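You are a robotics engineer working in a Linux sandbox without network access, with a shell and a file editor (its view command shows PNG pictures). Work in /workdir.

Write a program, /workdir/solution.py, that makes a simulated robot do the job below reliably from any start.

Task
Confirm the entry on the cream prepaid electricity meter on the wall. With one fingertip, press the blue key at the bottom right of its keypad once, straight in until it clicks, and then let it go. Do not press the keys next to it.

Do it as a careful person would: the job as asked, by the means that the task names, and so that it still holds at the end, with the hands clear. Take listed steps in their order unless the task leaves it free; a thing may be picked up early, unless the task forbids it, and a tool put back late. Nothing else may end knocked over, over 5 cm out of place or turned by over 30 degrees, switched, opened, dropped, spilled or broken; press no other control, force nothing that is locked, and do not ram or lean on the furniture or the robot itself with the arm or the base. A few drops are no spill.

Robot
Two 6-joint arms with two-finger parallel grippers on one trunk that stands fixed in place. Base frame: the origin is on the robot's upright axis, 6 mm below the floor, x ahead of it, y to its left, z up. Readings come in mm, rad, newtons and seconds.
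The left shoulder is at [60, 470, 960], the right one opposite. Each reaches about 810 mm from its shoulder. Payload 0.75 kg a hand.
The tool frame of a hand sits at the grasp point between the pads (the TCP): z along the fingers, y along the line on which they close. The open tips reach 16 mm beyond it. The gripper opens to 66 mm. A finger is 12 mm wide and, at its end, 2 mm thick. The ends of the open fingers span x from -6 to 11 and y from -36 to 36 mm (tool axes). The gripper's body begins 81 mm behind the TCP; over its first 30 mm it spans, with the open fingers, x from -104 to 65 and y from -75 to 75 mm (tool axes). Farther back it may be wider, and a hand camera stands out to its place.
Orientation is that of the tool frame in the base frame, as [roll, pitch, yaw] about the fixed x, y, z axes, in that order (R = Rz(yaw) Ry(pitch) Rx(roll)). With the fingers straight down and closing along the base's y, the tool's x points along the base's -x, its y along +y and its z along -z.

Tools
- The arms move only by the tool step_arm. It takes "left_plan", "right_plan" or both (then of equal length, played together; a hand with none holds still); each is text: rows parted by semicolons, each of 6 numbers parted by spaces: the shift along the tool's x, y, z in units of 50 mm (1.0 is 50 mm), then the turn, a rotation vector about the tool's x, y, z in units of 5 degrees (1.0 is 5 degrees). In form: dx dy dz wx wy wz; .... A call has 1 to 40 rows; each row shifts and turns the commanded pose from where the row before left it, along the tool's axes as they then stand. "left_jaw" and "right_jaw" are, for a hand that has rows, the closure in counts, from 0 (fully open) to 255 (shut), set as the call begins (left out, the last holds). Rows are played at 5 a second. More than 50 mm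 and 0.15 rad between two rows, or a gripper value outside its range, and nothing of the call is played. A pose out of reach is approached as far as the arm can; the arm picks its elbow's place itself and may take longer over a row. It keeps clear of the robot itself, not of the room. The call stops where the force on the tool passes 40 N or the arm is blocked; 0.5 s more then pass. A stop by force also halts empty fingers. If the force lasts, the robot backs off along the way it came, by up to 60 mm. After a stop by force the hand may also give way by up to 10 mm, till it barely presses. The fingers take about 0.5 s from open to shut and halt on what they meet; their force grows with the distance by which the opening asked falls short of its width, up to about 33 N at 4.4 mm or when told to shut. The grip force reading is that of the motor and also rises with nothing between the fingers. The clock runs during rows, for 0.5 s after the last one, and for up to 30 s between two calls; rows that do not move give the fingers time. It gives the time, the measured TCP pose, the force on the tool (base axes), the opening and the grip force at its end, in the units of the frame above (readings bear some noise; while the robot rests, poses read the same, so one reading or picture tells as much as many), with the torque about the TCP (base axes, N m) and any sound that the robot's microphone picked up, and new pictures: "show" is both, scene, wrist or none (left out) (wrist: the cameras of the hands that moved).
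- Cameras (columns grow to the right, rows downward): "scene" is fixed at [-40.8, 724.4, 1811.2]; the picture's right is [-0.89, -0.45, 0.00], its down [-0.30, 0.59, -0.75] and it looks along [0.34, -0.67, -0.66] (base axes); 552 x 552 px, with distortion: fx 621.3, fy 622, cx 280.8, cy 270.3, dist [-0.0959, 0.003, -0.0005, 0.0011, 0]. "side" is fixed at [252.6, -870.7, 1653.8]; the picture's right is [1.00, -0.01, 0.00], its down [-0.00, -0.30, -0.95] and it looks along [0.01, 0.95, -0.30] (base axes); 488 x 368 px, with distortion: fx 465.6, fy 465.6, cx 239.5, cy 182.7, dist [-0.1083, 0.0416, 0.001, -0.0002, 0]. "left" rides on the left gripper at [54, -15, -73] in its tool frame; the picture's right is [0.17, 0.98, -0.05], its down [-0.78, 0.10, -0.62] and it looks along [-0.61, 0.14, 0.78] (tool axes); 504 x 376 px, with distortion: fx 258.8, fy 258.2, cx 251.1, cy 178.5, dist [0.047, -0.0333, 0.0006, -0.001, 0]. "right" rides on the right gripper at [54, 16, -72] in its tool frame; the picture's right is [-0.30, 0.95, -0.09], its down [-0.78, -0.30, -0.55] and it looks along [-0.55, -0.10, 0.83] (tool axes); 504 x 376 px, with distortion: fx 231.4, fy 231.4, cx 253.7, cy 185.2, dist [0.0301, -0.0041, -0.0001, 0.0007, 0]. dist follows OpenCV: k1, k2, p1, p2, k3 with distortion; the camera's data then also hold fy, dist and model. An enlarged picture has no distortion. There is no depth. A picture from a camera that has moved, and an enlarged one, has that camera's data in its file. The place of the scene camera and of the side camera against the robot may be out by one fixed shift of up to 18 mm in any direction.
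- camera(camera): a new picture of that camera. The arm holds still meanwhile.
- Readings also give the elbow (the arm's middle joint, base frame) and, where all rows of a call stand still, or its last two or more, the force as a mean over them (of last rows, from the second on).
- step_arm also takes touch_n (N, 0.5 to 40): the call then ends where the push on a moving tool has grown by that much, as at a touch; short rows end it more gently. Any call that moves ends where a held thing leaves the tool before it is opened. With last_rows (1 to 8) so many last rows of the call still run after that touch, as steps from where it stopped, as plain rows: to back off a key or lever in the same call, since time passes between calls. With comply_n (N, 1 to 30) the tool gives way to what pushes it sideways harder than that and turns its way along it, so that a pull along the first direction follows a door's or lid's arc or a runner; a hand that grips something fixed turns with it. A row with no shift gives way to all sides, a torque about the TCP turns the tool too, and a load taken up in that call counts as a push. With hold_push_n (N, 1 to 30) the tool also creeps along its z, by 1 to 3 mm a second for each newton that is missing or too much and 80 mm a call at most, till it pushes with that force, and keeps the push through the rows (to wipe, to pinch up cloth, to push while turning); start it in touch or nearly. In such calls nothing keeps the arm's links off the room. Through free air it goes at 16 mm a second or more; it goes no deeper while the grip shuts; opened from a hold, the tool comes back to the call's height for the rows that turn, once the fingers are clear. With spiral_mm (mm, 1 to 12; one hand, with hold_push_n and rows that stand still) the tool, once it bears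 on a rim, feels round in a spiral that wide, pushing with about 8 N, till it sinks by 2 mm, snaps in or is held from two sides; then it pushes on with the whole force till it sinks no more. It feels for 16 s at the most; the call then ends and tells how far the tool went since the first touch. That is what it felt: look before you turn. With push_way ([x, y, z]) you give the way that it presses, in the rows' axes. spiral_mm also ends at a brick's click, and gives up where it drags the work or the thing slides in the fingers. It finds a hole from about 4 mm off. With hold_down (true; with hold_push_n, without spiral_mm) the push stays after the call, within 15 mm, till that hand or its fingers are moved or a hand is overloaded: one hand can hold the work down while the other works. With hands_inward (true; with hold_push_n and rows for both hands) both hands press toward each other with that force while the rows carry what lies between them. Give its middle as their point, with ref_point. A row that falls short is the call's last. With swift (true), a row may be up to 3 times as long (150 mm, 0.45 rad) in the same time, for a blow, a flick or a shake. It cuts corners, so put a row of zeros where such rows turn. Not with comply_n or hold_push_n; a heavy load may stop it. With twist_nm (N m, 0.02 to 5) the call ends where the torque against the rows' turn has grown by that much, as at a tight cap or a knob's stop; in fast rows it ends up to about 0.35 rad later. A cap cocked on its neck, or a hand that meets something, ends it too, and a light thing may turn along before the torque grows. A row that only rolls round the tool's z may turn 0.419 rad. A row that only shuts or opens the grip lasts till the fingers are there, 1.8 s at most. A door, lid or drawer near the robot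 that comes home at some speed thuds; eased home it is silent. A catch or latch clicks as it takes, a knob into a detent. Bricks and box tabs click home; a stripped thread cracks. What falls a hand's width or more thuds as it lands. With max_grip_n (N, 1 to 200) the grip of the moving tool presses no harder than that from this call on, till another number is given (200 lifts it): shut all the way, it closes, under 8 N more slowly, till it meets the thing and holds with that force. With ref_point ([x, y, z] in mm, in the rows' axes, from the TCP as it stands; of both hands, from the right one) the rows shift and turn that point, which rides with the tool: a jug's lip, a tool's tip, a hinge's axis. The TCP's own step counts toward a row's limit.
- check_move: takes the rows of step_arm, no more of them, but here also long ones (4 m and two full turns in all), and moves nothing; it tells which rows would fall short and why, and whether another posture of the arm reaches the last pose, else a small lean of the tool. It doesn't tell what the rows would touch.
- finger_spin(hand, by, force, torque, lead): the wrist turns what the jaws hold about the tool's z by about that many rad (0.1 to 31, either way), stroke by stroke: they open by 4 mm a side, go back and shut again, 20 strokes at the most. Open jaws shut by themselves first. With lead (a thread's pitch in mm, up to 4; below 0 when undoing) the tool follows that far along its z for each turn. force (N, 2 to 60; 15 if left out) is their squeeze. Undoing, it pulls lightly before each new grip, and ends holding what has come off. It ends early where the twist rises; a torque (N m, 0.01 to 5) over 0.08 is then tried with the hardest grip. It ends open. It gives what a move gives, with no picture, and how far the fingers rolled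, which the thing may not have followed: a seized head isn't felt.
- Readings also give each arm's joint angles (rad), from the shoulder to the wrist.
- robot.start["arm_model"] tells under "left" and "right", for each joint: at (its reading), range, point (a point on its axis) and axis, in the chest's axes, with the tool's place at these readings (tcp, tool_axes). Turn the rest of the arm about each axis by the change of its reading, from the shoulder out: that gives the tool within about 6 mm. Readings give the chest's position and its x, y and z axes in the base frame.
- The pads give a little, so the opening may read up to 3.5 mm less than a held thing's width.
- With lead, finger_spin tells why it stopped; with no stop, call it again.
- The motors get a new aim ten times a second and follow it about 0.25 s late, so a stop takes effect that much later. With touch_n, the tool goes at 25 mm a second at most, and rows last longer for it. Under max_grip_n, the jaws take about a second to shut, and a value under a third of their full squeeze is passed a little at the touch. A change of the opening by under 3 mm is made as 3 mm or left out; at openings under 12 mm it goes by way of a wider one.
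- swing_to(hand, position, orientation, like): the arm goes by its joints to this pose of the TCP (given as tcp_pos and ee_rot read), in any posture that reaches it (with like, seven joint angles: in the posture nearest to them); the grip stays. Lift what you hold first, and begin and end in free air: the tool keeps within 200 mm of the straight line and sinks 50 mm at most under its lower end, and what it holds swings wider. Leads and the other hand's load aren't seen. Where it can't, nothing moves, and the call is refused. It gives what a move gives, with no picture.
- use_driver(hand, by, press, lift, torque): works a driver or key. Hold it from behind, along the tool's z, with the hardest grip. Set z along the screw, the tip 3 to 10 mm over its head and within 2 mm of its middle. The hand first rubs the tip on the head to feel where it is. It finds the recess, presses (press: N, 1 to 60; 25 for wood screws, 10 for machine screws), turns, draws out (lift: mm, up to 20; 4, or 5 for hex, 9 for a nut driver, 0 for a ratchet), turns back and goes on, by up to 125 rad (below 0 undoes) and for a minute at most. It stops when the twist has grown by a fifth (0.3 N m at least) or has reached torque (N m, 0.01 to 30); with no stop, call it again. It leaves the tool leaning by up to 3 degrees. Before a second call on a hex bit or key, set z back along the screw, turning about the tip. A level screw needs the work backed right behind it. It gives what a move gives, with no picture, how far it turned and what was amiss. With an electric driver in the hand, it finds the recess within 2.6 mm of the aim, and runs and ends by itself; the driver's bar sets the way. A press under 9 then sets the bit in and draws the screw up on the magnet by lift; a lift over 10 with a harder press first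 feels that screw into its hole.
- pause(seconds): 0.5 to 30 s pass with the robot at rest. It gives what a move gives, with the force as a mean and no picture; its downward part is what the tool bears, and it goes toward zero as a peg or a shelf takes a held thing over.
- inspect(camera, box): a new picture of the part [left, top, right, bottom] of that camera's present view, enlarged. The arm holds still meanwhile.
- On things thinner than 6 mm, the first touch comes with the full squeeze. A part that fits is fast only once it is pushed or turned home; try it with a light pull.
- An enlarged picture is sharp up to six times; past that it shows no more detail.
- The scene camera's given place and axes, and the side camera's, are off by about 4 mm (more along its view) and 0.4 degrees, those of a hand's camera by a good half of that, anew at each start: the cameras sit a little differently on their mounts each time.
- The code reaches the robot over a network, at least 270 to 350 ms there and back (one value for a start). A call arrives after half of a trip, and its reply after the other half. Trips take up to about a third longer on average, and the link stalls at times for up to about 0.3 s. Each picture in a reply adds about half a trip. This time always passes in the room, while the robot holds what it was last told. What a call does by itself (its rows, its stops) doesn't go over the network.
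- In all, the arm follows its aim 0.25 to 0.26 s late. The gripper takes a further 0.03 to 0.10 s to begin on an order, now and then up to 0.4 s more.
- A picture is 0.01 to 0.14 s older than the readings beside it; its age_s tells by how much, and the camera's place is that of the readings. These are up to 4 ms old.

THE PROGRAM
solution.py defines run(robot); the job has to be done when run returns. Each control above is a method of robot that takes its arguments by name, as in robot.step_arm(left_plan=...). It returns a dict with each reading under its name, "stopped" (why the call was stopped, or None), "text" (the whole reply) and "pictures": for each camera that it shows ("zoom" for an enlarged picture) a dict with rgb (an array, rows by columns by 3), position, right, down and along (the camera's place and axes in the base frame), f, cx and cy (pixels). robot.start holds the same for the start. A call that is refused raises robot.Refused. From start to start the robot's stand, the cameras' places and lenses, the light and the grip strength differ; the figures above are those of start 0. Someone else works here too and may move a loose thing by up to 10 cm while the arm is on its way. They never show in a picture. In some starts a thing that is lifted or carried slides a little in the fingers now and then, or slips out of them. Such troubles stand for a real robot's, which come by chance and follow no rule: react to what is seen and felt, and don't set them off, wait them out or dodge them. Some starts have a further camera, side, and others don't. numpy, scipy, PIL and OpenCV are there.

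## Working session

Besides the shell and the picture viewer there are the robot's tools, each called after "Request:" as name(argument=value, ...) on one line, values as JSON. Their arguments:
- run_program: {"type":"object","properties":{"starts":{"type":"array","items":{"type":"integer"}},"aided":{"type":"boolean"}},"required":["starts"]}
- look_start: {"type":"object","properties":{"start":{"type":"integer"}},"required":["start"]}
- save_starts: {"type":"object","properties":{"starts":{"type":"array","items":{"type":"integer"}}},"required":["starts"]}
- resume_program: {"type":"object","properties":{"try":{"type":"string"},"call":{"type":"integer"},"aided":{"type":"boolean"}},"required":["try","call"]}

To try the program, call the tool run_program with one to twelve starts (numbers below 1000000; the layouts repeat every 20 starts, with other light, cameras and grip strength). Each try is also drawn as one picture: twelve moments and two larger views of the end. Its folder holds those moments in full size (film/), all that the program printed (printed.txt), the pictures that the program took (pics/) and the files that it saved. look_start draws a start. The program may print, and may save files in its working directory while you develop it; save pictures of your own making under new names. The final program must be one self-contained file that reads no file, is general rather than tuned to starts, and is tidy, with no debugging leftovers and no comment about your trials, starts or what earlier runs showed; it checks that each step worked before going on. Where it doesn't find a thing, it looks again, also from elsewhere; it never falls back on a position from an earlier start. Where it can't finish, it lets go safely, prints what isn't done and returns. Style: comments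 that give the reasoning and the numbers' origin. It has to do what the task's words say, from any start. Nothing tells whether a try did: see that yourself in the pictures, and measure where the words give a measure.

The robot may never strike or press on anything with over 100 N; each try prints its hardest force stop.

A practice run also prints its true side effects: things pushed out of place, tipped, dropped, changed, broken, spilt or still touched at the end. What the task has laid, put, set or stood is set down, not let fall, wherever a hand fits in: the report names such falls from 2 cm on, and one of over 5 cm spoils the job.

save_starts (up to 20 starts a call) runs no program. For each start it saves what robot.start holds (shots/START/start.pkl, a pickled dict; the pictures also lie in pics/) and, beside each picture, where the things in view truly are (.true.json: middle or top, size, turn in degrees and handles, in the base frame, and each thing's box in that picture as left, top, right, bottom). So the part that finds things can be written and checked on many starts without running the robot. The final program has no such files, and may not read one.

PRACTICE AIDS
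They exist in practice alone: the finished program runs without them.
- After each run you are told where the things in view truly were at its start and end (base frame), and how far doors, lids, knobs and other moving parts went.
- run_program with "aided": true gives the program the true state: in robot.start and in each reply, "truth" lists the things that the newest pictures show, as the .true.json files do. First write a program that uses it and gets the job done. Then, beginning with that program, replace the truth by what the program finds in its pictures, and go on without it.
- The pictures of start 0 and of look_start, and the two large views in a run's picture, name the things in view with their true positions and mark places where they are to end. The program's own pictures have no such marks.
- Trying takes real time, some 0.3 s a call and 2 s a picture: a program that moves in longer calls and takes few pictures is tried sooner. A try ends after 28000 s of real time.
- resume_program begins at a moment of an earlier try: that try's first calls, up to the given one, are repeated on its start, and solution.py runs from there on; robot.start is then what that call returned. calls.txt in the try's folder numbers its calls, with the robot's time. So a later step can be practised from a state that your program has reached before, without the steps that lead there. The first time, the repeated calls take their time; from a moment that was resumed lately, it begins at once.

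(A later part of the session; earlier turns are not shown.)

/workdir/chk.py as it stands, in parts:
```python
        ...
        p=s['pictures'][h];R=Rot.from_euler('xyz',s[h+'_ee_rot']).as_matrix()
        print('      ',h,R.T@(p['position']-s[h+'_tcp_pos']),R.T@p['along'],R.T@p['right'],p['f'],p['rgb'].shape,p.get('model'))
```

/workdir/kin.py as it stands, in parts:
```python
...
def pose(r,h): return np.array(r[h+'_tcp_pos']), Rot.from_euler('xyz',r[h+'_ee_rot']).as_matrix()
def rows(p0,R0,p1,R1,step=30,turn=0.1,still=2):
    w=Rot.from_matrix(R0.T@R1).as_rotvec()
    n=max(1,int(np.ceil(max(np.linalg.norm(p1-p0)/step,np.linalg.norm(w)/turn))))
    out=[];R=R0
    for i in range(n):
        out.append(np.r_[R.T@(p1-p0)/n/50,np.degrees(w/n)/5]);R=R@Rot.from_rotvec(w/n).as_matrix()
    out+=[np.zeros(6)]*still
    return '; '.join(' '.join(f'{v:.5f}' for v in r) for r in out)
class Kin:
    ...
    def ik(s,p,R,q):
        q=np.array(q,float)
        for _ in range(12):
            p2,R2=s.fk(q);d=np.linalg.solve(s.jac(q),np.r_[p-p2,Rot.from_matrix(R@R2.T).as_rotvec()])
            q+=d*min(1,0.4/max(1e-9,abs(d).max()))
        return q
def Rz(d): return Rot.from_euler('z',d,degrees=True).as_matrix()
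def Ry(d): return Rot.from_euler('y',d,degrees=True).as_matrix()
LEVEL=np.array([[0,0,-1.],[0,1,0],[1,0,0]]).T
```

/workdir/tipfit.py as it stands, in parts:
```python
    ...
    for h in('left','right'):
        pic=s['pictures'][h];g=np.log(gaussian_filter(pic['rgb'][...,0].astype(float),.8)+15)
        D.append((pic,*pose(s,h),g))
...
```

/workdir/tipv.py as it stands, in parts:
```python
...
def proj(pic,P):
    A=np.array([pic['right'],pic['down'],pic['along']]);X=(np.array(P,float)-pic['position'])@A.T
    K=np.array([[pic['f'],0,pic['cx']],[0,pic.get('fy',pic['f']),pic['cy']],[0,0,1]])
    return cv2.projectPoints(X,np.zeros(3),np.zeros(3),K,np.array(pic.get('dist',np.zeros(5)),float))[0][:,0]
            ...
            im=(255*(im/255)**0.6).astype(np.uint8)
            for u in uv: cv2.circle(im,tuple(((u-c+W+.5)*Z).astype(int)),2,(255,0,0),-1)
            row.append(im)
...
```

```bash
cd /workdir; cat > vision.py <<'E'
import cv2
import numpy as np
from scipy.ndimage import gaussian_filter, map_coordinates
from scipy.optimize import least_squares
from scipy.spatial.transform import Rotation

# Keypad frame: origin in the middle of the blue key's face, x into the wall, y to the left,
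# z up. The sizes (mm) are the meter's own, measured on close pictures of it.
KEY_PITCH = 28.0
KEY_HALF = 10.5
KEY_HEIGHT = 5.0
KEYS = np.array([[0, col, row] for row in range(4) for col in range(3)]) * KEY_PITCH
RED_KEY = KEYS[2]

# Outline of the end of the open +y finger as its camera sees it (tool frame, mm): the data
# sheet's 16 mm reach and 66 mm opening, with the taper measured on the hand cameras' pictures.
FINGER = np.array([[11.8, 41.6, 0], [8.3, 35.2, 16], [8.3, 32.8, 16], [-1.3, 32.8, 16],
                   [-4.0, 32.8, 0]])
MIRROR = np.array([1, -1, 1])
TIP = np.array([3.5, 34.0, 16.0])       # the middle of that finger's end


def unit(v):
    return v / np.linalg.norm(v, axis=-1, keepdims=True)


def turned(yaw, pitch):
    """Axes whose x points `yaw` degrees to the left and `pitch` degrees down."""
    return Rotation.from_euler("yz", [pitch, yaw], degrees=True).as_matrix()


def tool_pose(reply, hand):
    return (np.array(reply[hand + "_tcp_pos"], float),
            Rotation.from_euler("xyz", reply[hand + "_ee_rot"]).as_matrix())


class View:
    """A hand camera's picture. Its geometry is kept in the tool frame, where the errors of
    the arm's readings play no part."""

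    def __init__(self, reply, hand, mount_error=0.0):
        pic = reply["pictures"][hand]
        self.tcp, self.tool = tool_pose(reply, hand)
        self.rgb = np.asarray(pic["rgb"], float)
        self.origin = self.tool.T @ (pic["position"] - self.tcp) - mount_error
        self.axes = np.array([pic["right"], pic["down"], pic["along"]]) @ self.tool
        self.lens = np.array([[pic["f"], 0, pic["cx"]],
                              [0, pic.get("fy", pic["f"]), pic["cy"]], [0, 0, 1]])
        self.dist = np.array(pic.get("dist", np.zeros(5)), float)

    def project(self, points):
        seen = (points.reshape(-1, 3) - self.origin) @ self.axes.T
        pixels = cv2.projectPoints(seen, np.zeros(3), np.zeros(3), self.lens, self.dist)[0]
        return pixels.reshape(*points.shape[:-1], 2)

    def ray(self, pixel):
        flat = cv2.undistortPoints(np.array([[pixel]], float), self.lens, self.dist)[0, 0]
        return np.append(flat, 1.0) @ self.axes

    def normals(self, points, along):
        """Picture normals of edges that run along `along`, pointing out of their outline."""
        way = unit(self.project(points + 0.1 * along) - self.project(points))
        return np.stack([-way[:, 1], way[:, 0]], axis=1)

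    def past_fingers(self):
        """Mask of the pixels that no finger covers: each hides the wedge behind its tip."""
        mask = np.ones(self.rgb.shape[:2], np.uint8)
        for outline in (FINGER, FINGER * MIRROR):
            wedge = self.project(outline)
            wedge[0] += 600 * unit(wedge[0] - wedge[1])
            wedge[4] += 600 * unit(wedge[4] - wedge[3])
            cv2.fillPoly(mask, [wedge.round().astype(np.int32)], 0)
        return cv2.erode(mask, np.ones((9, 9), np.uint8), borderValue=0)


def sample(image, pixels, order=1):
    return map_coordinates(image, [pixels[..., 1], pixels[..., 0]], order=order, mode="nearest")


def find_edges(image, pixels, normals, reach):
    """Along each normal, the steepest rise from dark to light within `reach` pixels, and
    whether it is a real edge: inside the range, and rising by a tenth of the brightness."""
    steps = np.arange(-reach, reach + 0.05, 0.1)
    line = pixels[:, None] + steps[:, None] * normals[:, None]
    light, dark = sample(image, line + normals[:, None]), sample(image, line - normals[:, None])
    best = np.arange(len(line)), (light - dark).argmax(axis=1)
    real = (light[best] > 1.1 * dark[best]) & (np.abs(steps[best[1]]) < reach - 0.05)
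    return line[best], real


def measure_mount_error(views):
    """How far the fingers lie from where the camera's data put them, or None.

    The camera sits a few mm off its given place. The fingers stand still in its pictures
    while the room moves, so in the mean of some views both outlines stand out."""
    view = views[0]
    image = gaussian_filter(np.mean([v.rgb.mean(axis=2) for v in views], axis=0), 0.8)
    sides = [(FINGER[i], FINGER[i + 1]) for i in (0, 2, 3)]
    sides += [(b * MIRROR, a * MIRROR) for a, b in sides]
    points = np.concatenate([np.linspace(a, b, 10)[1:-1] for a, b in sides])
    normals = view.normals(points, np.repeat([unit(b - a) for a, b in sides], 8, axis=0))

    # Search in 1 mm steps over four times the stated mounting error, then fit the edges.
    shifts = np.mgrid[-8:9, -6:7, -10:11].reshape(3, -1).T.astype(float)
    slope = np.array([view.project(points + axis) - view.project(points) for axis in np.eye(3)])
    pixels = view.project(points) + np.tensordot(shifts, slope, 1)
    ratio = (sample(image, pixels + 2 * normals) + 10) / (sample(image, pixels - 2 * normals) + 10)
    shift = shifts[np.tanh(2 * np.log(ratio)).mean(axis=1).argmax()]
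    for reach in (4, 2.5):
        edges, real = find_edges(image, view.project(points + shift), normals, reach)
        fit = least_squares(
            lambda s: ((view.project(points + s) - edges) * normals).sum(axis=1) * real,
            shift, loss="cauchy", f_scale=0.7)
        shift = fit.x
    on_outline = (real & (np.abs(fit.fun) < 1.0)).reshape(len(sides), -1).mean(axis=1)
    return shift if np.sum(on_outline > 0.6) >= 5 else None


def colour_spots(view, channel):
    """(middle, area) of the largest compact spots in which this colour channel prevails."""
    rgb = gaussian_filter(view.rgb, (1, 1, 0))
    grey = rgb.mean(axis=2)
    light = np.median(rgb[grey >= np.percentile(grey, 60)], axis=0) + 1   # wall and meter
    rgb = rgb * light.mean() / light
    others = np.delete(rgb, channel, axis=2)
    mask = (rgb[..., channel] > 1.5 * others.mean(axis=2) + 8) & (rgb.argmax(axis=2) == channel)
    mask = cv2.morphologyEx(mask.astype(np.uint8), cv2.MORPH_CLOSE, np.ones((5, 5), np.uint8))
    spots = []
    for contour in cv2.findContours(mask, cv2.RETR_EXTERNAL, cv2.CHAIN_APPROX_SIMPLE)[0]:
        m = cv2.moments(cv2.convexHull(contour))
        if 25 < m["m00"] < 12000:       # a key, from 0.7 m away down to the fingertips
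            spots.append((np.array([m["m10"], m["m01"]]) / m["m00"], m["m00"]))
    return sorted(spots, key=lambda spot: -spot[1])[:6]


class Keypad:
    """The keypad's pose in the tool frame of one view."""

    def __init__(self, view, axes, origin):
        self.view, self.axes, self.origin = view, axes, origin

    def to_tool(self, points):
        return points @ self.axes.T + self.origin

    def from_tool(self, points):
        return (points - self.origin) @ self.axes

    def pixels(self, points):
        return self.view.project(self.to_tool(points))

    def moved(self, by):
        turn = Rotation.from_rotvec(by[3:], degrees=True).as_matrix()
        return Keypad(self.view, self.axes @ turn, self.to_tool(by[:3]))

    def outline(self):
        """Points on the keys' silhouettes and the edges' directions there (keypad frame).
        A flank that faces the camera is dark too, so there the silhouette is the key's foot."""
        eye = self.from_tool(self.view.origin)
        points, ways = [], []
        for key in KEYS:
            for out in np.array([[0, 1, 0], [0, 0, 1], [0, -1, 0], [0, 0, -1]]):
                middle = key + KEY_HALF * out
                middle[0] = KEY_HEIGHT if (eye - middle) @ out > 0 else 0.0
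                way = np.array([0, out[2], -out[1]])
                for part in (-0.6, -0.2, 0.2, 0.6):
                    points.append(middle + part * KEY_HALF * way)
                    ways.append(way)
        return np.array(points), np.array(ways)


def guess_keypad(view, image, free, blue, red):
    """The pose through a blue and a red spot that best puts dark keys between light gaps."""
    faces = KEYS[:, None] + 0.65 * KEY_HALF * np.array([[0, y, z] for y in (-1, 1) for z in (-1, 1)])
    gaps = KEYS[:, None] + [KEY_HEIGHT / 2, 0, 0] + KEY_PITCH / 2 * np.array(
        [[0, 1, 0], [0, 0, 1], [0, -1, 0], [0, 0, -1]])
    rays = np.array([view.ray(blue), view.ray(red)])
    best, best_contrast = None, 0.0
    # The wall stands upright and roughly faces the robot; the hand's reading is off by degrees.
    for yaw in np.arange(-30, 31, 3.0):
        for pitch in np.arange(-12, 13, 3.0):
            inward = turned(yaw, pitch)[:, 0] @ view.tool
            if (rays @ inward).min() < 0.1:
                continue
            hits = rays / (rays @ inward)[:, None]
            hits *= RED_KEY[1] / np.linalg.norm(hits[1] - hits[0])
            left = unit(hits[1] - hits[0])
            up = np.cross(inward, left)
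            if view.tool[2] @ up < 0.9:     # the red key lies level with the blue one, to its left
                continue
            pad = Keypad(view, np.column_stack([inward, left, up]), view.origin + hits[0])
            pixels = pad.pixels(np.array([gaps, faces]))
            light, dark = sample(image, pixels) + 5
            contrast = np.sum((light - dark) / (light + dark) * sample(free, pixels, 0).all(axis=0))
            if contrast > best_contrast:
                best, best_contrast = pad, contrast
    return best


def fit_keypad(pad, image, free):
    """Fit the pose to the keys' edges. Gives the pose and how many edge points bear it out,
    or None where the picture doesn't show such a keypad."""
    for reach_mm in (4.0, 3.0, 2.0, 1.5):
        points, ways = pad.outline()
        pixels = pad.pixels(points)
        normals = pad.view.normals(pad.to_tool(points), ways @ pad.axes.T)
        per_mm = pad.view.lens[0, 0] / np.linalg.norm(pad.origin - pad.view.origin)
        edges, real = find_edges(image, pixels, normals, max(2.0, reach_mm * per_mm))
        visible = sample(free, pixels, 0) > 0
        use = real & visible
        if use.sum() < 48:
            return None
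        fit = least_squares(
            lambda by: ((pad.moved(by).pixels(points) - edges) * normals).sum(axis=1)[use],
            np.zeros(6), loss="cauchy", f_scale=0.4 * reach_mm)
        pad = pad.moved(fit.x)
    agree = np.sum(np.abs(fit.fun) < max(1.0, 0.6 * per_mm))
    pad.dbg = (agree, visible.sum(), fit.fun, points[use], edges[use], normals[use], ways[use])
    # A key gives 16 points: ask for four keys' worth, and for most of what should be visible.
    return (pad, agree) if agree >= max(64, 0.6 * visible.sum()) else None


def find_keypad(view):
    """The keypad in this view, or None: a 3 x 4 grid of keys whose bottom row runs from a
    red key on the left to a blue one on the right."""
    # In its weakest colour every key, red and blue too, is darker than the cream case.
    image = gaussian_filter(view.rgb, (0.7, 0.7, 0)).min(axis=2)
    free = view.past_fingers()
    reds = colour_spots(view, 0)
    fits = []
    for blue, blue_area in colour_spots(view, 2):
        for red, red_area in reds:
            # The two keys lie 2.7 key widths apart; perspective and hidden parts stretch that.
            if 1.3 < np.linalg.norm(blue - red) / np.sqrt(max(blue_area, red_area)) < 6:
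                guess = guess_keypad(view, image, free, blue, red)
                fits.append(guess and fit_keypad(guess, image, free))
    return max(filter(None, fits), key=lambda fit: fit[1], default=(None, 0))[0]
E
cat > t1.py <<'E'
import pickle,time,vision as V
from vision import *
np.set_printoptions(precision=1,suppress=True,linewidth=200)
ims=[];pads=[]
for s in (0,7):
    S,L=pickle.load(open(f'runs/003_start{s}/log.pkl','rb'))
    T={o['name']:o for o in S['truth']};k=np.array(T['meter key enter']['handles'][0]);a=np.array(T['meter key enter']['axis'])
    W=turned(np.degrees(np.arctan2(a[1],a[0])),0)
    h=L[0][0];Rs=[r for h,p,R,r in L if r['pictures']]
    t=time.time();me=measure_mount_error([View(r,h) for r in [S]+Rs[:2]]);print('mount',me,time.time()-t,[measure_mount_error([View(r,h)]) for r in [S]+Rs[:4]])
    for i,r in enumerate(Rs):
        t=time.time();v=View(r,h,me);pad=find_keypad(v)
        if pad is None: print('none');continue
        pads.append(pad)
        tip=pad.from_tool(TIP);tr=(v.tcp+v.tool@TIP-k)@W
        print(i,'tip',tip,'minus read',tip-tr,'rot err',Rotation.from_matrix(W@pad.axes.T@v.tool.T).as_rotvec(degrees=True),pad.dbg[:2],round(np.median(abs(pad.dbg[2])),2),round(time.time()-t,2))
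        if i in(0,20):
            im=cv2.resize(v.rgb.astype(np.uint8),None,fx=3,fy=3,interpolation=cv2.INTER_CUBIC)
            im[cv2.resize(v.past_fingers(),None,fx=3,fy=3)==0]+=np.uint8([0,20,0])
            for u in pad.pixels(pad.outline()[0]): cv2.circle(im,tuple((u*3+1).round().astype(int)),1,(255,255,0),-1)
            ims.append(im[:720,600:1500])
cv2.imwrite('v.png',np.vstack([np.hstack(ims[:2]),np.hstack(ims[2:])])[...,::-1])
pads=pads[::3]
def res(x):
    o=[]
    for i,p in enumerate(pads):
        _,_,_,P,E,N,Wy=p.dbg;out=np.c_[0*Wy[:,0],-Wy[:,2],Wy[:,1]]
        P=P+out*x[0];P[:,0]+=(P[:,0]>0)*x[1]
        o.append(((p.moved(x[2+6*i:8+6*i]).pixels(P)-E)*N).sum(1))
    return np.concatenate(o)
r=least_squares(res,np.zeros(2+6*len(pads)),loss='cauchy',f_scale=.5,max_nfev=30);print(r.x[:2].tolist(),np.median(abs(r.fun)))
E
python3 t1.py
```

```text
mount [ 2.   1.5 -1. ] 0.04728865623474121 [array([ 2. ,  1.5, -0.9]), array([ 2. ,  1.4, -0.9]), array([ 1.9,  1.8, -1. ]), array([ 2.,  2., -1.]), None]
0 tip [-146.3   71.3   24.6] minus read [-0.8 -0.8  8.6] rot err [ 0.4 -0.   3.2] (np.int64(173), np.int64(192)) 0.32 0.1
none
none
none
none
none
none
none
none
none
none
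none
none
none
none
none
none
none
none
none
none
none
none
none
none
none
none
mount [ 2.2 -1.4 -1.2] 0.044580698013305664 [None, None, array([ 2.1, -1.4, -1.8]), array([ 2.3, -1.4, -1.3]), array([ 2.2, -1.4, -1.3])]
0 tip [-212.2  -71.3   27.5] minus read [-1.3  1.   4.9] rot err [-1.6 -0.8 -2.2] (np.int64(140), np.int64(156)) 0.38 0.11
none
none
3 tip [-65.8   2.8   4.6] minus read [-2.1  1.7  3.8] rot err [-1.2 -2.3 -2.9] (np.int64(87), np.int64(125)) 0.45 0.11
4 tip [-66.    3.2  12.9] minus read [-2.1  1.5  1.9] rot err [-1.2 -3.5 -3.2] (np.int64(85), np.int64(125)) 0.48 0.11
5 tip [-66.5   4.5   7.7] minus read [-3.   1.7  3.6] rot err [-1.3 -2.3 -3.4] (np.int64(85), np.int64(126)) 0.6 0.11
6 tip [-64.7   5.1  -4.2] minus read [-1.4  1.6  2.7] rot err [-1.  -3.5 -2.8] (np.int64(82), np.int64(126)) 0.51 0.11
none
8 tip [-64.9   6.5 -27.3] minus read [-1.4  3.   2.9] rot err [-1.  -3.4 -3.1] (np.int64(67), np.int64(108)) 0.47 0.11
9 tip [-67.    6.8 -19.6] minus read [-3.4  3.1  5.7] rot err [-1.3 -1.2 -3.9] (np.int64(71), np.int64(113)) 0.55 0.11
10 tip [-64.9   5.7 -12.5] minus read [-1.5  2.3  2.5] rot err [-1.  -3.7 -3. ] (np.int64(76), np.int64(123)) 0.57 0.12
11 tip [-65.5  14.3  -7.2] minus read [-1.9  3.   2.2] rot err [-1.3 -4.1 -4. ] (np.int64(82), np.int64(135)) 0.62 0.12
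none
none
none
15 tip [-64.7   4.6 -26.9] minus read [-1.1  3.5 -2.3] rot err [-0.9 -7.5 -4.1] (np.int64(67), np.int64(111)) 0.47 0.1
16 tip [-67.3  -6.2 -25.5] minus read [-4.3  3.6 -2. ] rot err [-1.  -6.4 -4.7] (np.int64(66), np.int64(97)) 0.29 0.1
17 tip [-66.4  -6.5  -3.9] minus read [-2.6  1.3  4.1] rot err [-1.1 -2.2 -2.5] (np.int64(82), np.int64(110)) 0.47 0.12
18 tip [-65.5   3.4  -5.4] minus read [-1.1  1.5  2.8] rot err [-1.1 -3.6 -2.4] (np.int64(83), np.int64(127)) 0.44 0.11
19 tip [-60.9   4.9  -4.3] minus read [-4.4  3.   4. ] rot err [-1.5 -2.3 -4.4] (np.int64(74), np.int64(123)) 0.58 0.11
none
none
none
23 tip [-73.7  13.7 -21.3] minus read [-1.5  2.7  2.4] rot err [-1.1 -3.8 -3.3] (np.int64(84), np.int64(131)) 0.55 0.1
none
none
noneTraceback (most recent call last):
  File "/workdir/t1.py", line 22, in <module>
    cv2.imwrite('v.png',np.vstack([np.hstack(ims[:2]),np.hstack(ims[2:])])[...,::-1])
                                                      ~~~~~~~~~^^^^^^^^^
    return _nx.concatenate(arrs, 1, dtype=dtype, casting=casting)
           ~~~~~~~~~~~~~~~^^^^^^^^^^^^^^^^^^^^^^^^^^^^^^^^^^^^^^^
ValueError: need at least one array to concatenate
```

```bash
cd /workdir; sed -i 's/agree >= max(64, 0.6 \* visible.sum())/agree >= max(34, 0.2 * visible.sum())/' vision.py; python3 t1.py | tail -8
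```

```text
20 tip [-47.7   2.6  -3.3] minus read [-2.   0.5  6.1] rot err [-1.5 -0.2 -2.2] (np.int64(66), np.int64(114)) 0.69 0.16
21 tip [-54.9   8.4 -12.7] minus read [-2.6  3.5 -0.4] rot err [-1.3 -6.8 -5.2] (np.int64(63), np.int64(120)) 0.64 0.12
22 tip [-63.2  11.5 -20.5] minus read [-0.5  3.2 -2.7] rot err [-1.5 -8.1 -4.1] (np.int64(61), np.int64(126)) 0.57 0.11
23 tip [-73.7  13.7 -21.3] minus read [-1.5  2.7  2.4] rot err [-1.1 -3.8 -3.3] (np.int64(84), np.int64(131)) 0.55 0.1
24 tip [-79.8  16.5 -30.1] minus read [ 1.2  4.8 -5.5] rot err [-1.4 -9.1 -4.6] (np.int64(80), np.int64(136)) 0.48 0.11
25 tip [-73.3  12.9 -28.7] minus read [ 0.7  4.  -4.1] rot err [-1.  -8.6 -4. ] (np.int64(77), np.int64(132)) 0.46 0.1
26 tip [-64.4   9.  -22.6] minus read [-0.2  2.9 -3. ] rot err [-1.2 -8.4 -3.8] (np.int64(67), np.int64(122)) 0.5 0.11
[-0.11626459415703747, -1.217020417340597] 0.4438610827464866
```

View /workdir/v.png

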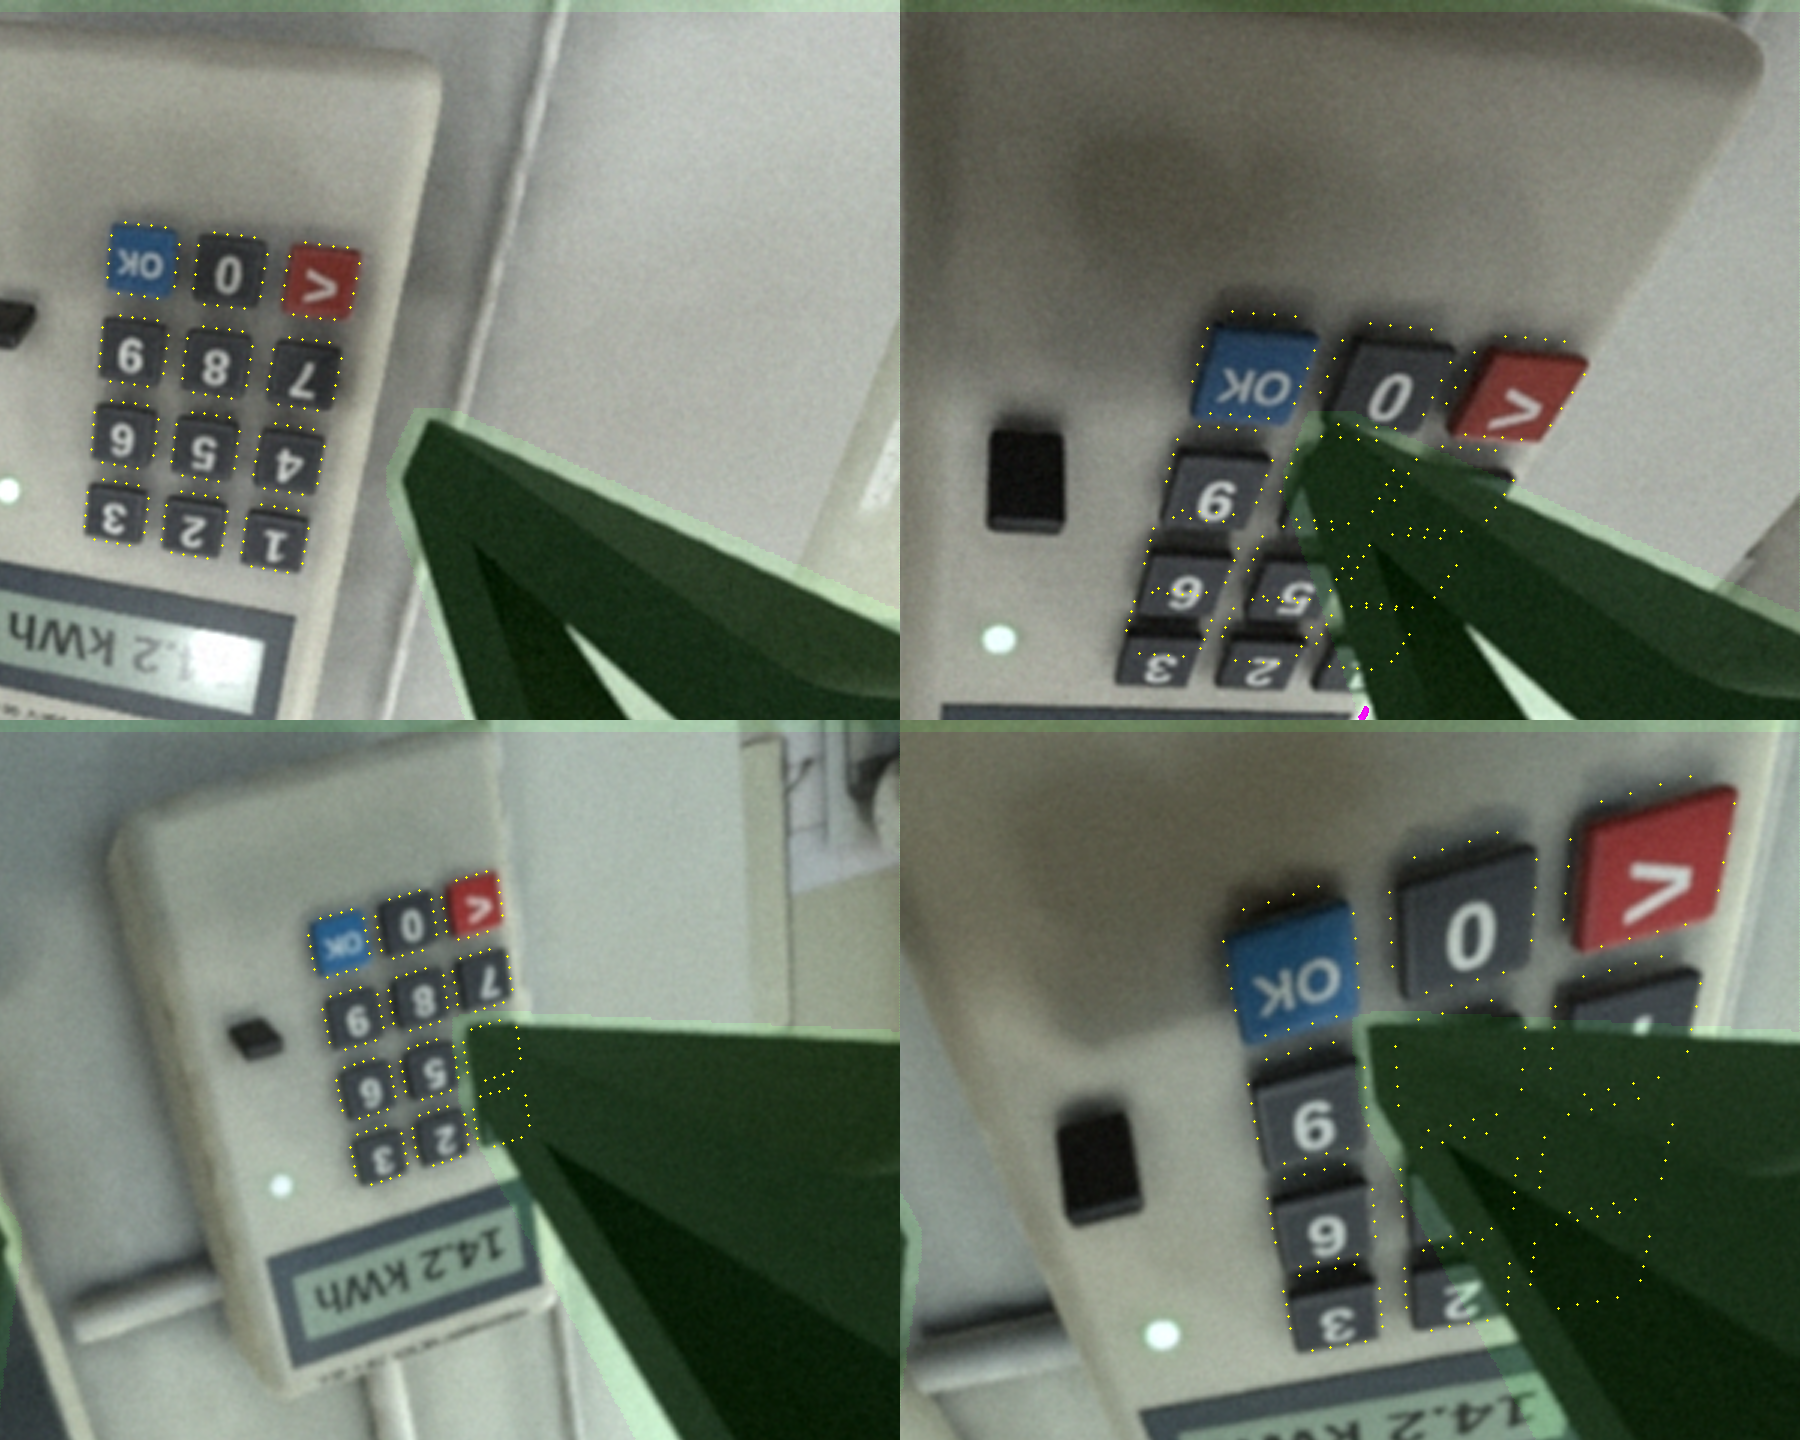

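```bash
cd /workdir; python3 - <<'E'
s=open('vision.py').read()
i=s.index('    def outline(self):')
s=s[:i].rstrip()+'''


def guess_keypad(view, blue, red):
    """The pose through a blue and a red spot that best puts light labels on dark keys."""
    middle = [[0, y, z] for y in (-2, 2) for z in (-3, -1, 1, 3)]
    rim = [[0, y, z] for y in (-7, 0, 7) for z in (-7, 0, 7) if y or z]
    gaps = [[0, y, z] for y in (-KEY_PITCH / 2, KEY_PITCH / 2) for z in (-6, -2, 2, 6)]
    probes = LABELS[:, None] + np.array([middle, rim, gaps])[:, None]
    rays = np.array([view.ray(blue), view.ray(red)])
    best, best_contrast = None, 0.0
    # The wall stands upright and roughly faces the robot; the hand's reading is off by degrees.
    for yaw in np.arange(-30, 31, 3.0):
        for pitch in np.arange(-15, 16, 2.5):
            inward = turned(yaw, pitch)[:, 0] @ view.tool
            if (rays @ inward).min() < 0.1:
                continue
            hits = rays / (rays @ inward)[:, None]
            hits *= 2 * KEY_PITCH / np.linalg.norm(hits[1] - hits[0])
            left = unit(hits[1] - hits[0])
            up = np.cross(inward, left)
            if view.tool[2] @ up < 0.9:     # the red key lies level with the blue one, to its left
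                continue
            pad = Keypad(view, np.column_stack([inward, left, up]), view.origin + hits[0])
            pixels = pad.pixels(probes)
            label, key, case = np.log(sample(view.whiteness, pixels).mean(axis=2) + 5)
            contrast = (label + case - 2 * key) @ sample(view.free, pixels[1], 0).all(axis=1)
            if contrast > best_contrast:
                best, best_contrast = pad, contrast
    return best


def find_label(pad, expected):
    """The pixel of the middle of the white label near `expected` (keypad frame), or None."""
    y, z = np.mgrid[-12:12.1:0.25, -12:12.1:0.25]
    pixels = pad.pixels(expected + np.stack([0 * y, y, z], axis=-1))
    patch = sample(pad.view.whiteness, pixels)
    core = np.maximum(abs(y), abs(z)) < 6
    dark, light = np.percentile(patch[core], [10, 98])
    # A label is an island on its key; what runs into the patch's border is the case.
    parts, _ = ndimage.label(patch > (dark + light) / 2)
    border = np.concatenate([[0], parts[0], parts[-1], parts[:, 0], parts[:, -1]])
    label = np.isin(parts, np.setdiff1d(parts[core], border))
    if light < 1.3 * dark + 5 or not label.any():
        return None
    if not sample(pad.view.free, pixels[label], 0).all():
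        return None
    low, high = np.array([[0, y[label].min(), z[label].min()], [0, y[label].max(), z[label].max()]])
    _, width, height = high - low
    if not (3 < width < 18 and 5 < height < 14):
        return None
    return pad.pixels(expected + (low + high) / 2)


def fit_keypad(guess, stiffness):
    """Fit the pose to the labels; gives it and which keys bear it out. `stiffness` (pixels a
    degree) ties its turn to the guess, for views in which few keys show."""
    by = np.zeros(6)
    for _ in range(3):
        found = [find_label(guess.moved(by), label) for label in LABELS]
        keys = [key for key, pixel in enumerate(found) if pixel is not None]
        if len(keys) < 3:
            return guess, []
        pixels = np.array([found[key] for key in keys])
        by = least_squares(
            lambda b: np.append(guess.moved(b).pixels(LABELS[keys]) - pixels, stiffness * b[3:]),
            by, loss="soft_l1", f_scale=0.7).x
    pad = guess.moved(by)
    miss = np.linalg.norm(pad.pixels(LABELS[keys]) - pixels, axis=1)
    pad.dbg = keys, pixels, miss
    return pad, [key for key, off in zip(keys, miss) if off < 2.0]


def find_keypad(view):
    """The keypad in this view, or None: a 3 x 4 grid of labelled keys whose bottom row runs
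    from a red key on the left to a blue one on the right."""
    reds = colour_spots(view, 0)
    fits = [(None, [])]
    for blue, blue_area in colour_spots(view, 2):
        for red, red_area in reds:
            # The two keys lie 2.7 key widths apart; perspective and hidden parts stretch that.
            if 1.3 < np.linalg.norm(blue - red) / np.sqrt(max(blue_area, red_area)) < 6:
                guess = guess_keypad(view, blue, red)
                if guess:
                    fits.append(fit_keypad(guess, 0.01))
    pad, keys = max(fits, key=lambda fit: len(fit[1]))
    return pad if len(keys) >= 6 else None
'''
s=s.replace('from scipy.ndimage import gaussian_filter, map_coordinates','from scipy import ndimage').replace('gaussian_filter(','ndimage.gaussian_filter(').replace('map_coordinates(','ndimage.map_coordinates(')
s=s.replace('''KEY_HALF = 10.5
KEY_HEIGHT = 5.0
KEYS = np.array([[0, col, row] for row in range(4) for col in range(3)]) * KEY_PITCH
RED_KEY = KEYS[2]
''','''LABELS = np.array([[0, col * KEY_PITCH, row * KEY_PITCH + 1.0] for row in range(4) for col in range(3)])
''')
s=s.replace('''np.zeros(5)), float)
''','''np.zeros(5)), float)
        # In its weakest colour every key, red and blue too, is darker than its label.
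        self.whiteness = ndimage.gaussian_filter(self.rgb, (0.6, 0.6, 0)).min(axis=2)
        self.free = self.past_fingers()
''')
open('vision.py','w').write(s)
t=open('t1.py').read()
t=t[:t.index('pads=pads[::3]')].replace('pad.dbg[:2]','pad.dbg[0]').replace('pad.outline()[0]','np.array([l+[0,y,z-1] for l in LABELS for y,z in [(0,1),(10.5,10.5),(-10.5,10.5),(10.5,-10.5),(-10.5,-10.5)]])').replace('),1,(255','),2,(255')
open('t1.py','w').write(t)
E
python3 t1.py
```

```text
mount [ 2.   1.5 -1. ] 0.07970690727233887 [array([ 2. ,  1.5, -0.9]), array([ 2. ,  1.4, -0.9]), array([ 1.9,  1.8, -1. ]), array([ 2.,  2., -1.]), None]
0 tip [-142.2   73.4   20.8] minus read [3.3 1.3 4.8] rot err [ 0.2 -1.3  2.2] [0, 1, 2, 3, 4, 5, 6, 7, 8, 9, 10, 11] 0.16 0.19
1 tip [-97.6  -2.6  -0.9] minus read [-0.8 -0.4  6.1] rot err [-0.4 -2.   1.6] [0, 1, 2, 3, 4, 5, 6, 7, 9, 10] 0.19 0.18
2 tip [-68.   -1.1  -1. ] minus read [-0.5 -0.1  5.8] rot err [-0.2 -2.1  1.4] [0, 1, 2, 3, 4, 6, 7, 9, 10] 0.19 0.18
3 tip [-67.6  -1.3   8.4] minus read [-0.7  0.2  5.6] rot err [-0.3 -1.8  1.4] [0, 1, 2, 3, 4, 5, 6, 7, 9, 10] 0.16 0.2
4 tip [-67.6  -1.5  18.6] minus read [-0.7  0.2  5.5] rot err [-0.3 -1.7  1.5] [0, 1, 2, 3, 4, 5, 6, 7, 9, 10] 0.22 0.18
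5 tip [-67.1  -2.8   9.2] minus read [-0.7  0.3  6. ] rot err [-0.2 -1.7  1.5] [0, 1, 2, 3, 4, 5, 6, 9, 10] 0.17 0.19
6 tip [-66.7  -3.7  -1.7] minus read [-0.4 -0.   6. ] rot err [-0.3 -1.9  1.5] [0, 1, 2, 3, 6, 7, 9, 10] 0.25 0.18
7 tip [-67.2  -4.1 -12.3] minus read [-0.9 -0.1  5.8] rot err [-0.3 -2.   1. ] [0, 1, 2, 3, 6, 7, 10] 0.16 0.18
none
9 tip [-66.9  -4.9 -17. ] minus read [-1.  -0.4  6.4] rot err [-0.5 -1.8  1.3] [0, 1, 2, 3, 6, 7] 0.15 0.19
10 tip [-66.3  -3.9  -5.9] minus read [-0.2 -0.2  6. ] rot err [-0.3 -2.   1.6] [0, 1, 2, 3, 6, 7, 9, 10] 0.22 0.19
11 tip [-66.3  -3.  -16.2] minus read [-0.9 -0.8  6. ] rot err [-0.4 -1.8  1.4] [0, 1, 2, 3, 6, 7, 9] 0.1 0.19
12 tip [-65.9   7.  -16.8] minus read [-0.7 -1.   6.2] rot err [-0.3 -1.9  1.3] [0, 1, 2, 3, 4, 6, 7, 10, 11] 0.15 0.19
13 tip [-65.4   7.7  -2.2] minus read [-0.2 -0.2  6.1] rot err [-0.2 -2.1  1.5] [0, 1, 2, 3, 4, 6, 7, 9, 10, 11] 0.15 0.19
14 tip [-64.9  -0.7   0.1] minus read [-1.3  0.   6.2] rot err [-0.4 -1.6  1.3] [0, 1, 2, 3, 6, 7, 9, 10] 0.17 0.19
15 tip [-64.5 -10.6  -0.7] minus read [-0.7 -0.2  5.9] rot err [-0.4 -1.8  1.5] [0, 1, 2, 3, 6, 9, 10] 0.22 0.2
16 tip [-64.5 -20.9  -1.4] minus read [-0.4  0.4  5.6] rot err [-0.2 -1.8  1.5] [0, 1, 2, 3, 5, 6, 9, 10] 0.23 0.19
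17 tip [-65.  -22.3 -18.6] minus read [-0.9 -0.1  6.2] rot err [-0.5 -1.7  1.3] [0, 1, 2, 3, 6, 9, 10] 0.13 0.19
18 tip [-65.4 -12.6 -17.7] minus read [-0.3 -0.3  6. ] rot err [-0.4 -1.9  1.5] [0, 1, 2, 3, 6, 7, 9, 10] 0.21 0.19
none
20 tip [-46.1  -9.  -13.6] minus read [-0.5 -0.7  6. ] rot err [-0.3 -1.8  1.5] [0, 1, 2, 3, 6, 7, 9, 10] 0.15 0.18
21 tip [-52.6 -10.4 -15.7] minus read [-0.5 -0.2  5.8] rot err [-0.4 -1.9  1.5] [0, 1, 2, 3, 6, 7, 9] 0.1 0.18
22 tip [-63.1 -12.1 -17.6] minus read [-0.8 -0.4  6. ] rot err [-0.4 -1.8  1.3] [0, 1, 2, 3, 6, 7, 9, 10] 0.21 0.19
23 tip [-72.  -12.5 -17.4] minus read [ 0.2 -0.6  6.1] rot err [-0.4 -2.1  1.7] [0, 1, 2, 3, 6, 7] 0.15 0.19
24 tip [-82.8 -12.3 -17. ] minus read [-0.3 -0.7  6.5] rot err [-0.6 -1.8  1.6] [0, 1, 2, 3, 6, 7, 9] 0.16 0.18
25 tip [-76.8 -11.  -17.3] minus read [-1.  -0.6  6.3] rot err [-0.5 -1.8  1.4] [0, 1, 2, 3, 6, 7, 9] 0.14 0.19
26 tip [-66.1  -9.1 -13.9] minus read [-0.3 -0.5  6. ] rot err [-0.3 -2.1  1.5] [0, 1, 2, 3, 6, 7, 9] 0.14 0.18
mount [ 2.2 -1.4 -1.2] 0.08254075050354004 [None, None, array([ 2.1, -1.4, -1.8]), array([ 2.3, -1.4, -1.3]), array([ 2.2, -1.4, -1.3])]
0 tip [-205.2  -74.3   26.6] minus read [ 5.7 -2.1  3.9] rot err [-1.9 -1.1 -1. ] [0, 1, 2, 3, 4, 5, 6, 7, 9, 10] 0.21 0.2
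1 tip [-94.9   2.8  -5.3] minus read [0.7 0.  5.2] rot err [-1.4 -1.  -1.5] [0, 1, 2, 3, 5, 6, 9] 0.12 0.19
none
3 tip [-63.    0.9   5. ] minus read [ 0.7 -0.2  4.2] rot err [-1.5 -1.1 -1.6] [0, 1, 2, 3, 5, 6, 9] 0.25 0.18
4 tip [-62.4   1.4  15. ] minus read [ 1.5 -0.3  4. ] rot err [-1.3 -1.3 -1.6] [0, 1, 3, 4, 5, 6, 9] 0.21 0.19
5 tip [-63.2   2.5   8.5] minus read [ 0.3 -0.3  4.3] rot err [-1.4 -1.  -1.9] [0, 1, 2, 3, 5, 6, 9] 0.25 0.19
none
none
none
none
none
11 tip [-63.3  11.9  -4.7] minus read [0.3 0.6 4.7] rot err [-1.4 -0.7 -2.3] [0, 1, 2, 3, 6, 9] 0.15 0.18
12 tip [-62.9  21.7  -6.1] minus read [ 0.7 -0.8  3.9] rot err [-1.6 -1.2 -1.3] [0, 1, 2, 3, 4, 6, 7] 0.22 0.18
13 tip [-64.1  20.3 -22.7] minus read [-0.3 -1.2  4.1] rot err [-1.6 -0.8 -1. ] [0, 1, 3, 4, 6, 7] 0.04 0.19
none
none
none
17 tip [-63.3  -7.5  -3.5] minus read [0.5 0.4 4.5] rot err [-1.4 -1.2 -1.7] [0, 1, 2, 5, 6, 9] 0.15 0.18
none
none
20 tip [-45.2   1.9  -5.2] minus read [ 0.5 -0.2  4.2] rot err [-1.6 -0.9 -1.6] [0, 1, 2, 3, 6, 9] 0.2 0.18
none
none
23 tip [-72.   11.4 -19.4] minus read [0.2 0.4 4.3] rot err [-1.3 -1.2 -1.9] [0, 1, 2, 3, 6, 7] 0.22 0.18
24 tip [-80.6  11.9 -19.8] minus read [0.4 0.2 4.8] rot err [-1.4 -1.2 -1.8] [0, 1, 2, 3, 6, 7] 0.2 0.18
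25 tip [-73.7   8.9 -19.9] minus read [ 0.2 -0.   4.8] rot err [-1.4 -1.  -1.5] [0, 1, 2, 3, 6, 10] 0.22 0.18
none
```

View /workdir/v.png

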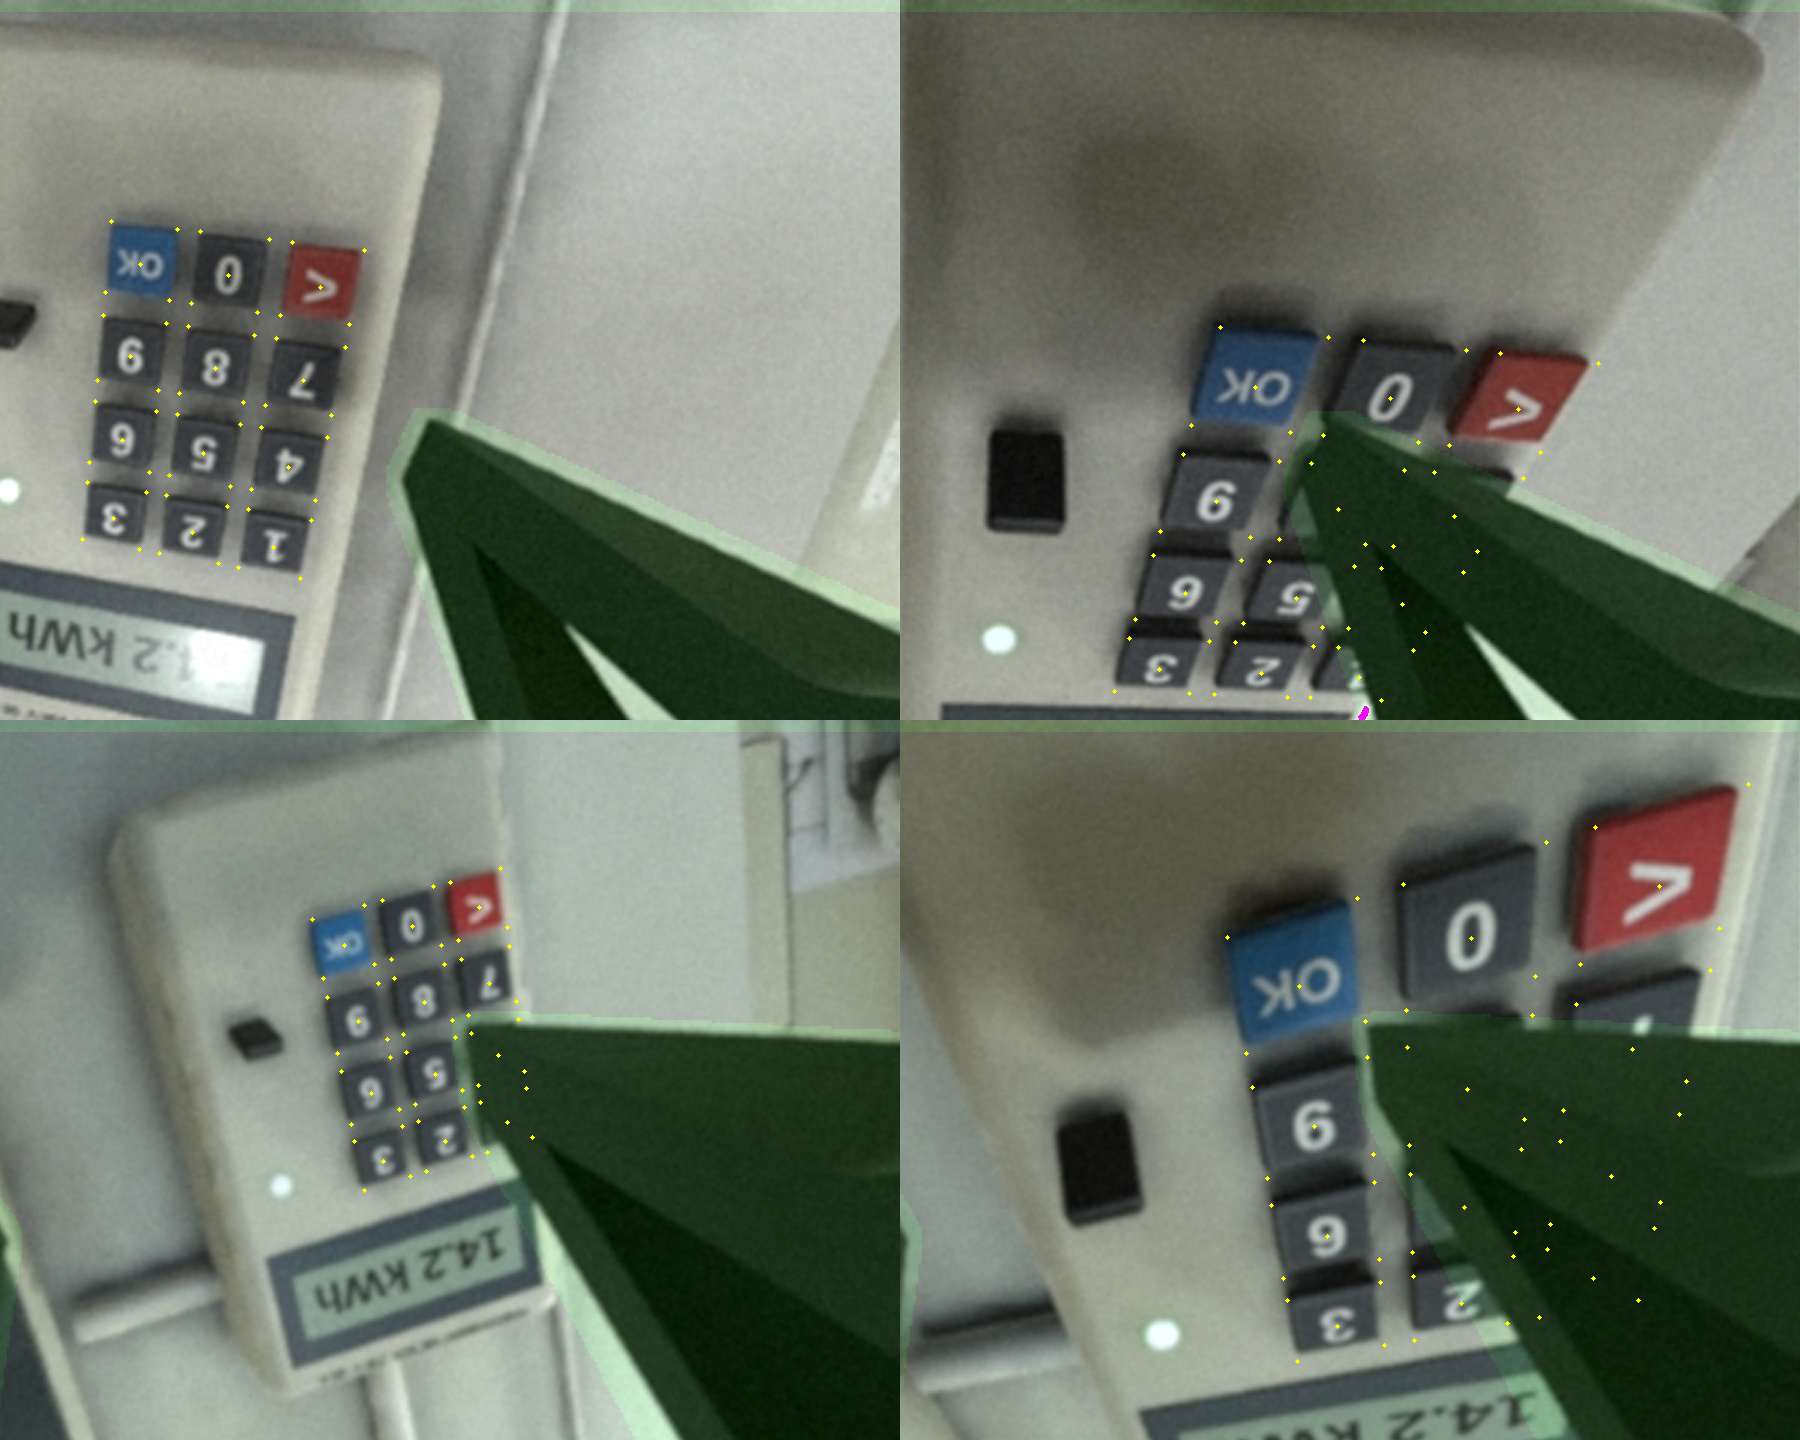

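```bash
cd /workdir; python3 - <<'E'
s=open('vision.py').read()
s=s.replace('''LABELS = np.array([[0, col * KEY_PITCH, row * KEY_PITCH + 1.0] for row in range(4) for col in range(3)])
''','''KEYS = np.array([[0, col, row] for row in range(4) for col in range(3)]) * KEY_PITCH
LABELS = KEYS + [0, 0, 1.3]
''').replace('probes = LABELS[:, None]','probes = KEYS[:, None]').replace('for z in (-3, -1, 1, 3)','for z in (-2, 0, 2, 4)')
open('vision.py','w').write(s)
E
cat vision.py kin.py - > solution.py <<'E'
def run(robot):
    log=[]
    T={o['name']:o for o in robot.start['truth']}
    k=np.array(T['meter key enter']['handles'][0])
    h='left' if k[1]>20 else 'right';sg=1 if h=='left' else -1
    K=Kin(robot.start,h)
    p,R=pose(robot.start,h)
    def go(p1,R1,step=30,**kw):
        nonlocal p,R
        r=robot.step_arm(**{h+'_plan':rows(p,R,p1,R1,step)},**kw)
        p,R=p1,R1
        pm,Rm=pose(r,h);q=np.array(r[h+'_joint angles'])[J];q=K.ik(pm,Rm,q);qc=K.ik(p,R,q)
        print('cmd',p1.round(1),'err',(pm-p1).round(1),'lag',((qc-q)*1000).round(0),'F',np.round(r.get(h+'_mean force',0),1),r[h+'_ft_torque'],r['stopped'],[l for l in r['text'].split('\n') if not l.startswith(('left_','right_','chest','time','left joints','right joints'))])
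        log.append((h,p,R,r))
        return r
    go(np.array([270,sg*350,1200.]),Rz(-30*sg)@Ry(30)@LEVEL)
    r=go(np.array([280,sg*100,1260.]),Rz(-15*sg)@Ry(20)@LEVEL,show='wrist')
    me=measure_mount_error([View(x,h) for x in (robot.start,r)]);print(me)
    pad=find_keypad(View(r,h,me))
    def world(pad): return pad.view.tcp+pad.view.tool@pad.origin,pad.view.tool@pad.axes
    def track(r):
        nonlocal pad
        o,A=world(pad);v=View(r,h,me)
        new,keys=fit_keypad(Keypad(v,v.tool.T@A,v.tool.T@(o-v.tcp)),0.3)
        if len(keys)>=3: pad=new
        print('     tip',new.from_tool(TIP),keys,Rot.from_matrix(world(new)[1]).as_rotvec(degrees=True))
        return new.from_tool(TIP)
    o,A=world(pad);yaw=np.degrees(np.arctan2(A[1,0],A[0,0]));W=Rz(yaw);Rt=Rz(yaw-4)@LEVEL
    c=o-Rt@TIP
    go(c+W@[-90,20*sg,-5],Rt)
    t=track(go(c+W@[-60,8*sg,-3],Rt,10,show='wrist'))
    for d,y in((30,3),(15,0),(6,0)):
        t=track(go(p+W@([-d,y*sg,0]-t),Rt,5,show='wrist'))
    for i in range(22):
        r=go(p+W[:,0],Rt,show='wrist');track(r)
        if 'click' in r['text']: print({k:v for k,v in r.items() if k not in('pictures','truth','text')});break
    for i in range(3):
        r=go(p+W[:,0],Rt,show='wrist');track(r)
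    for i in range(8):
        r=go(p-3*W[:,0],Rt,show='wrist');track(r)
    r=go(p-60*W[:,0],Rt,show='both');track(r)
    pickle.dump((robot.start,log),open('log.pkl','wb'))
E
```

```text
(no output)
```

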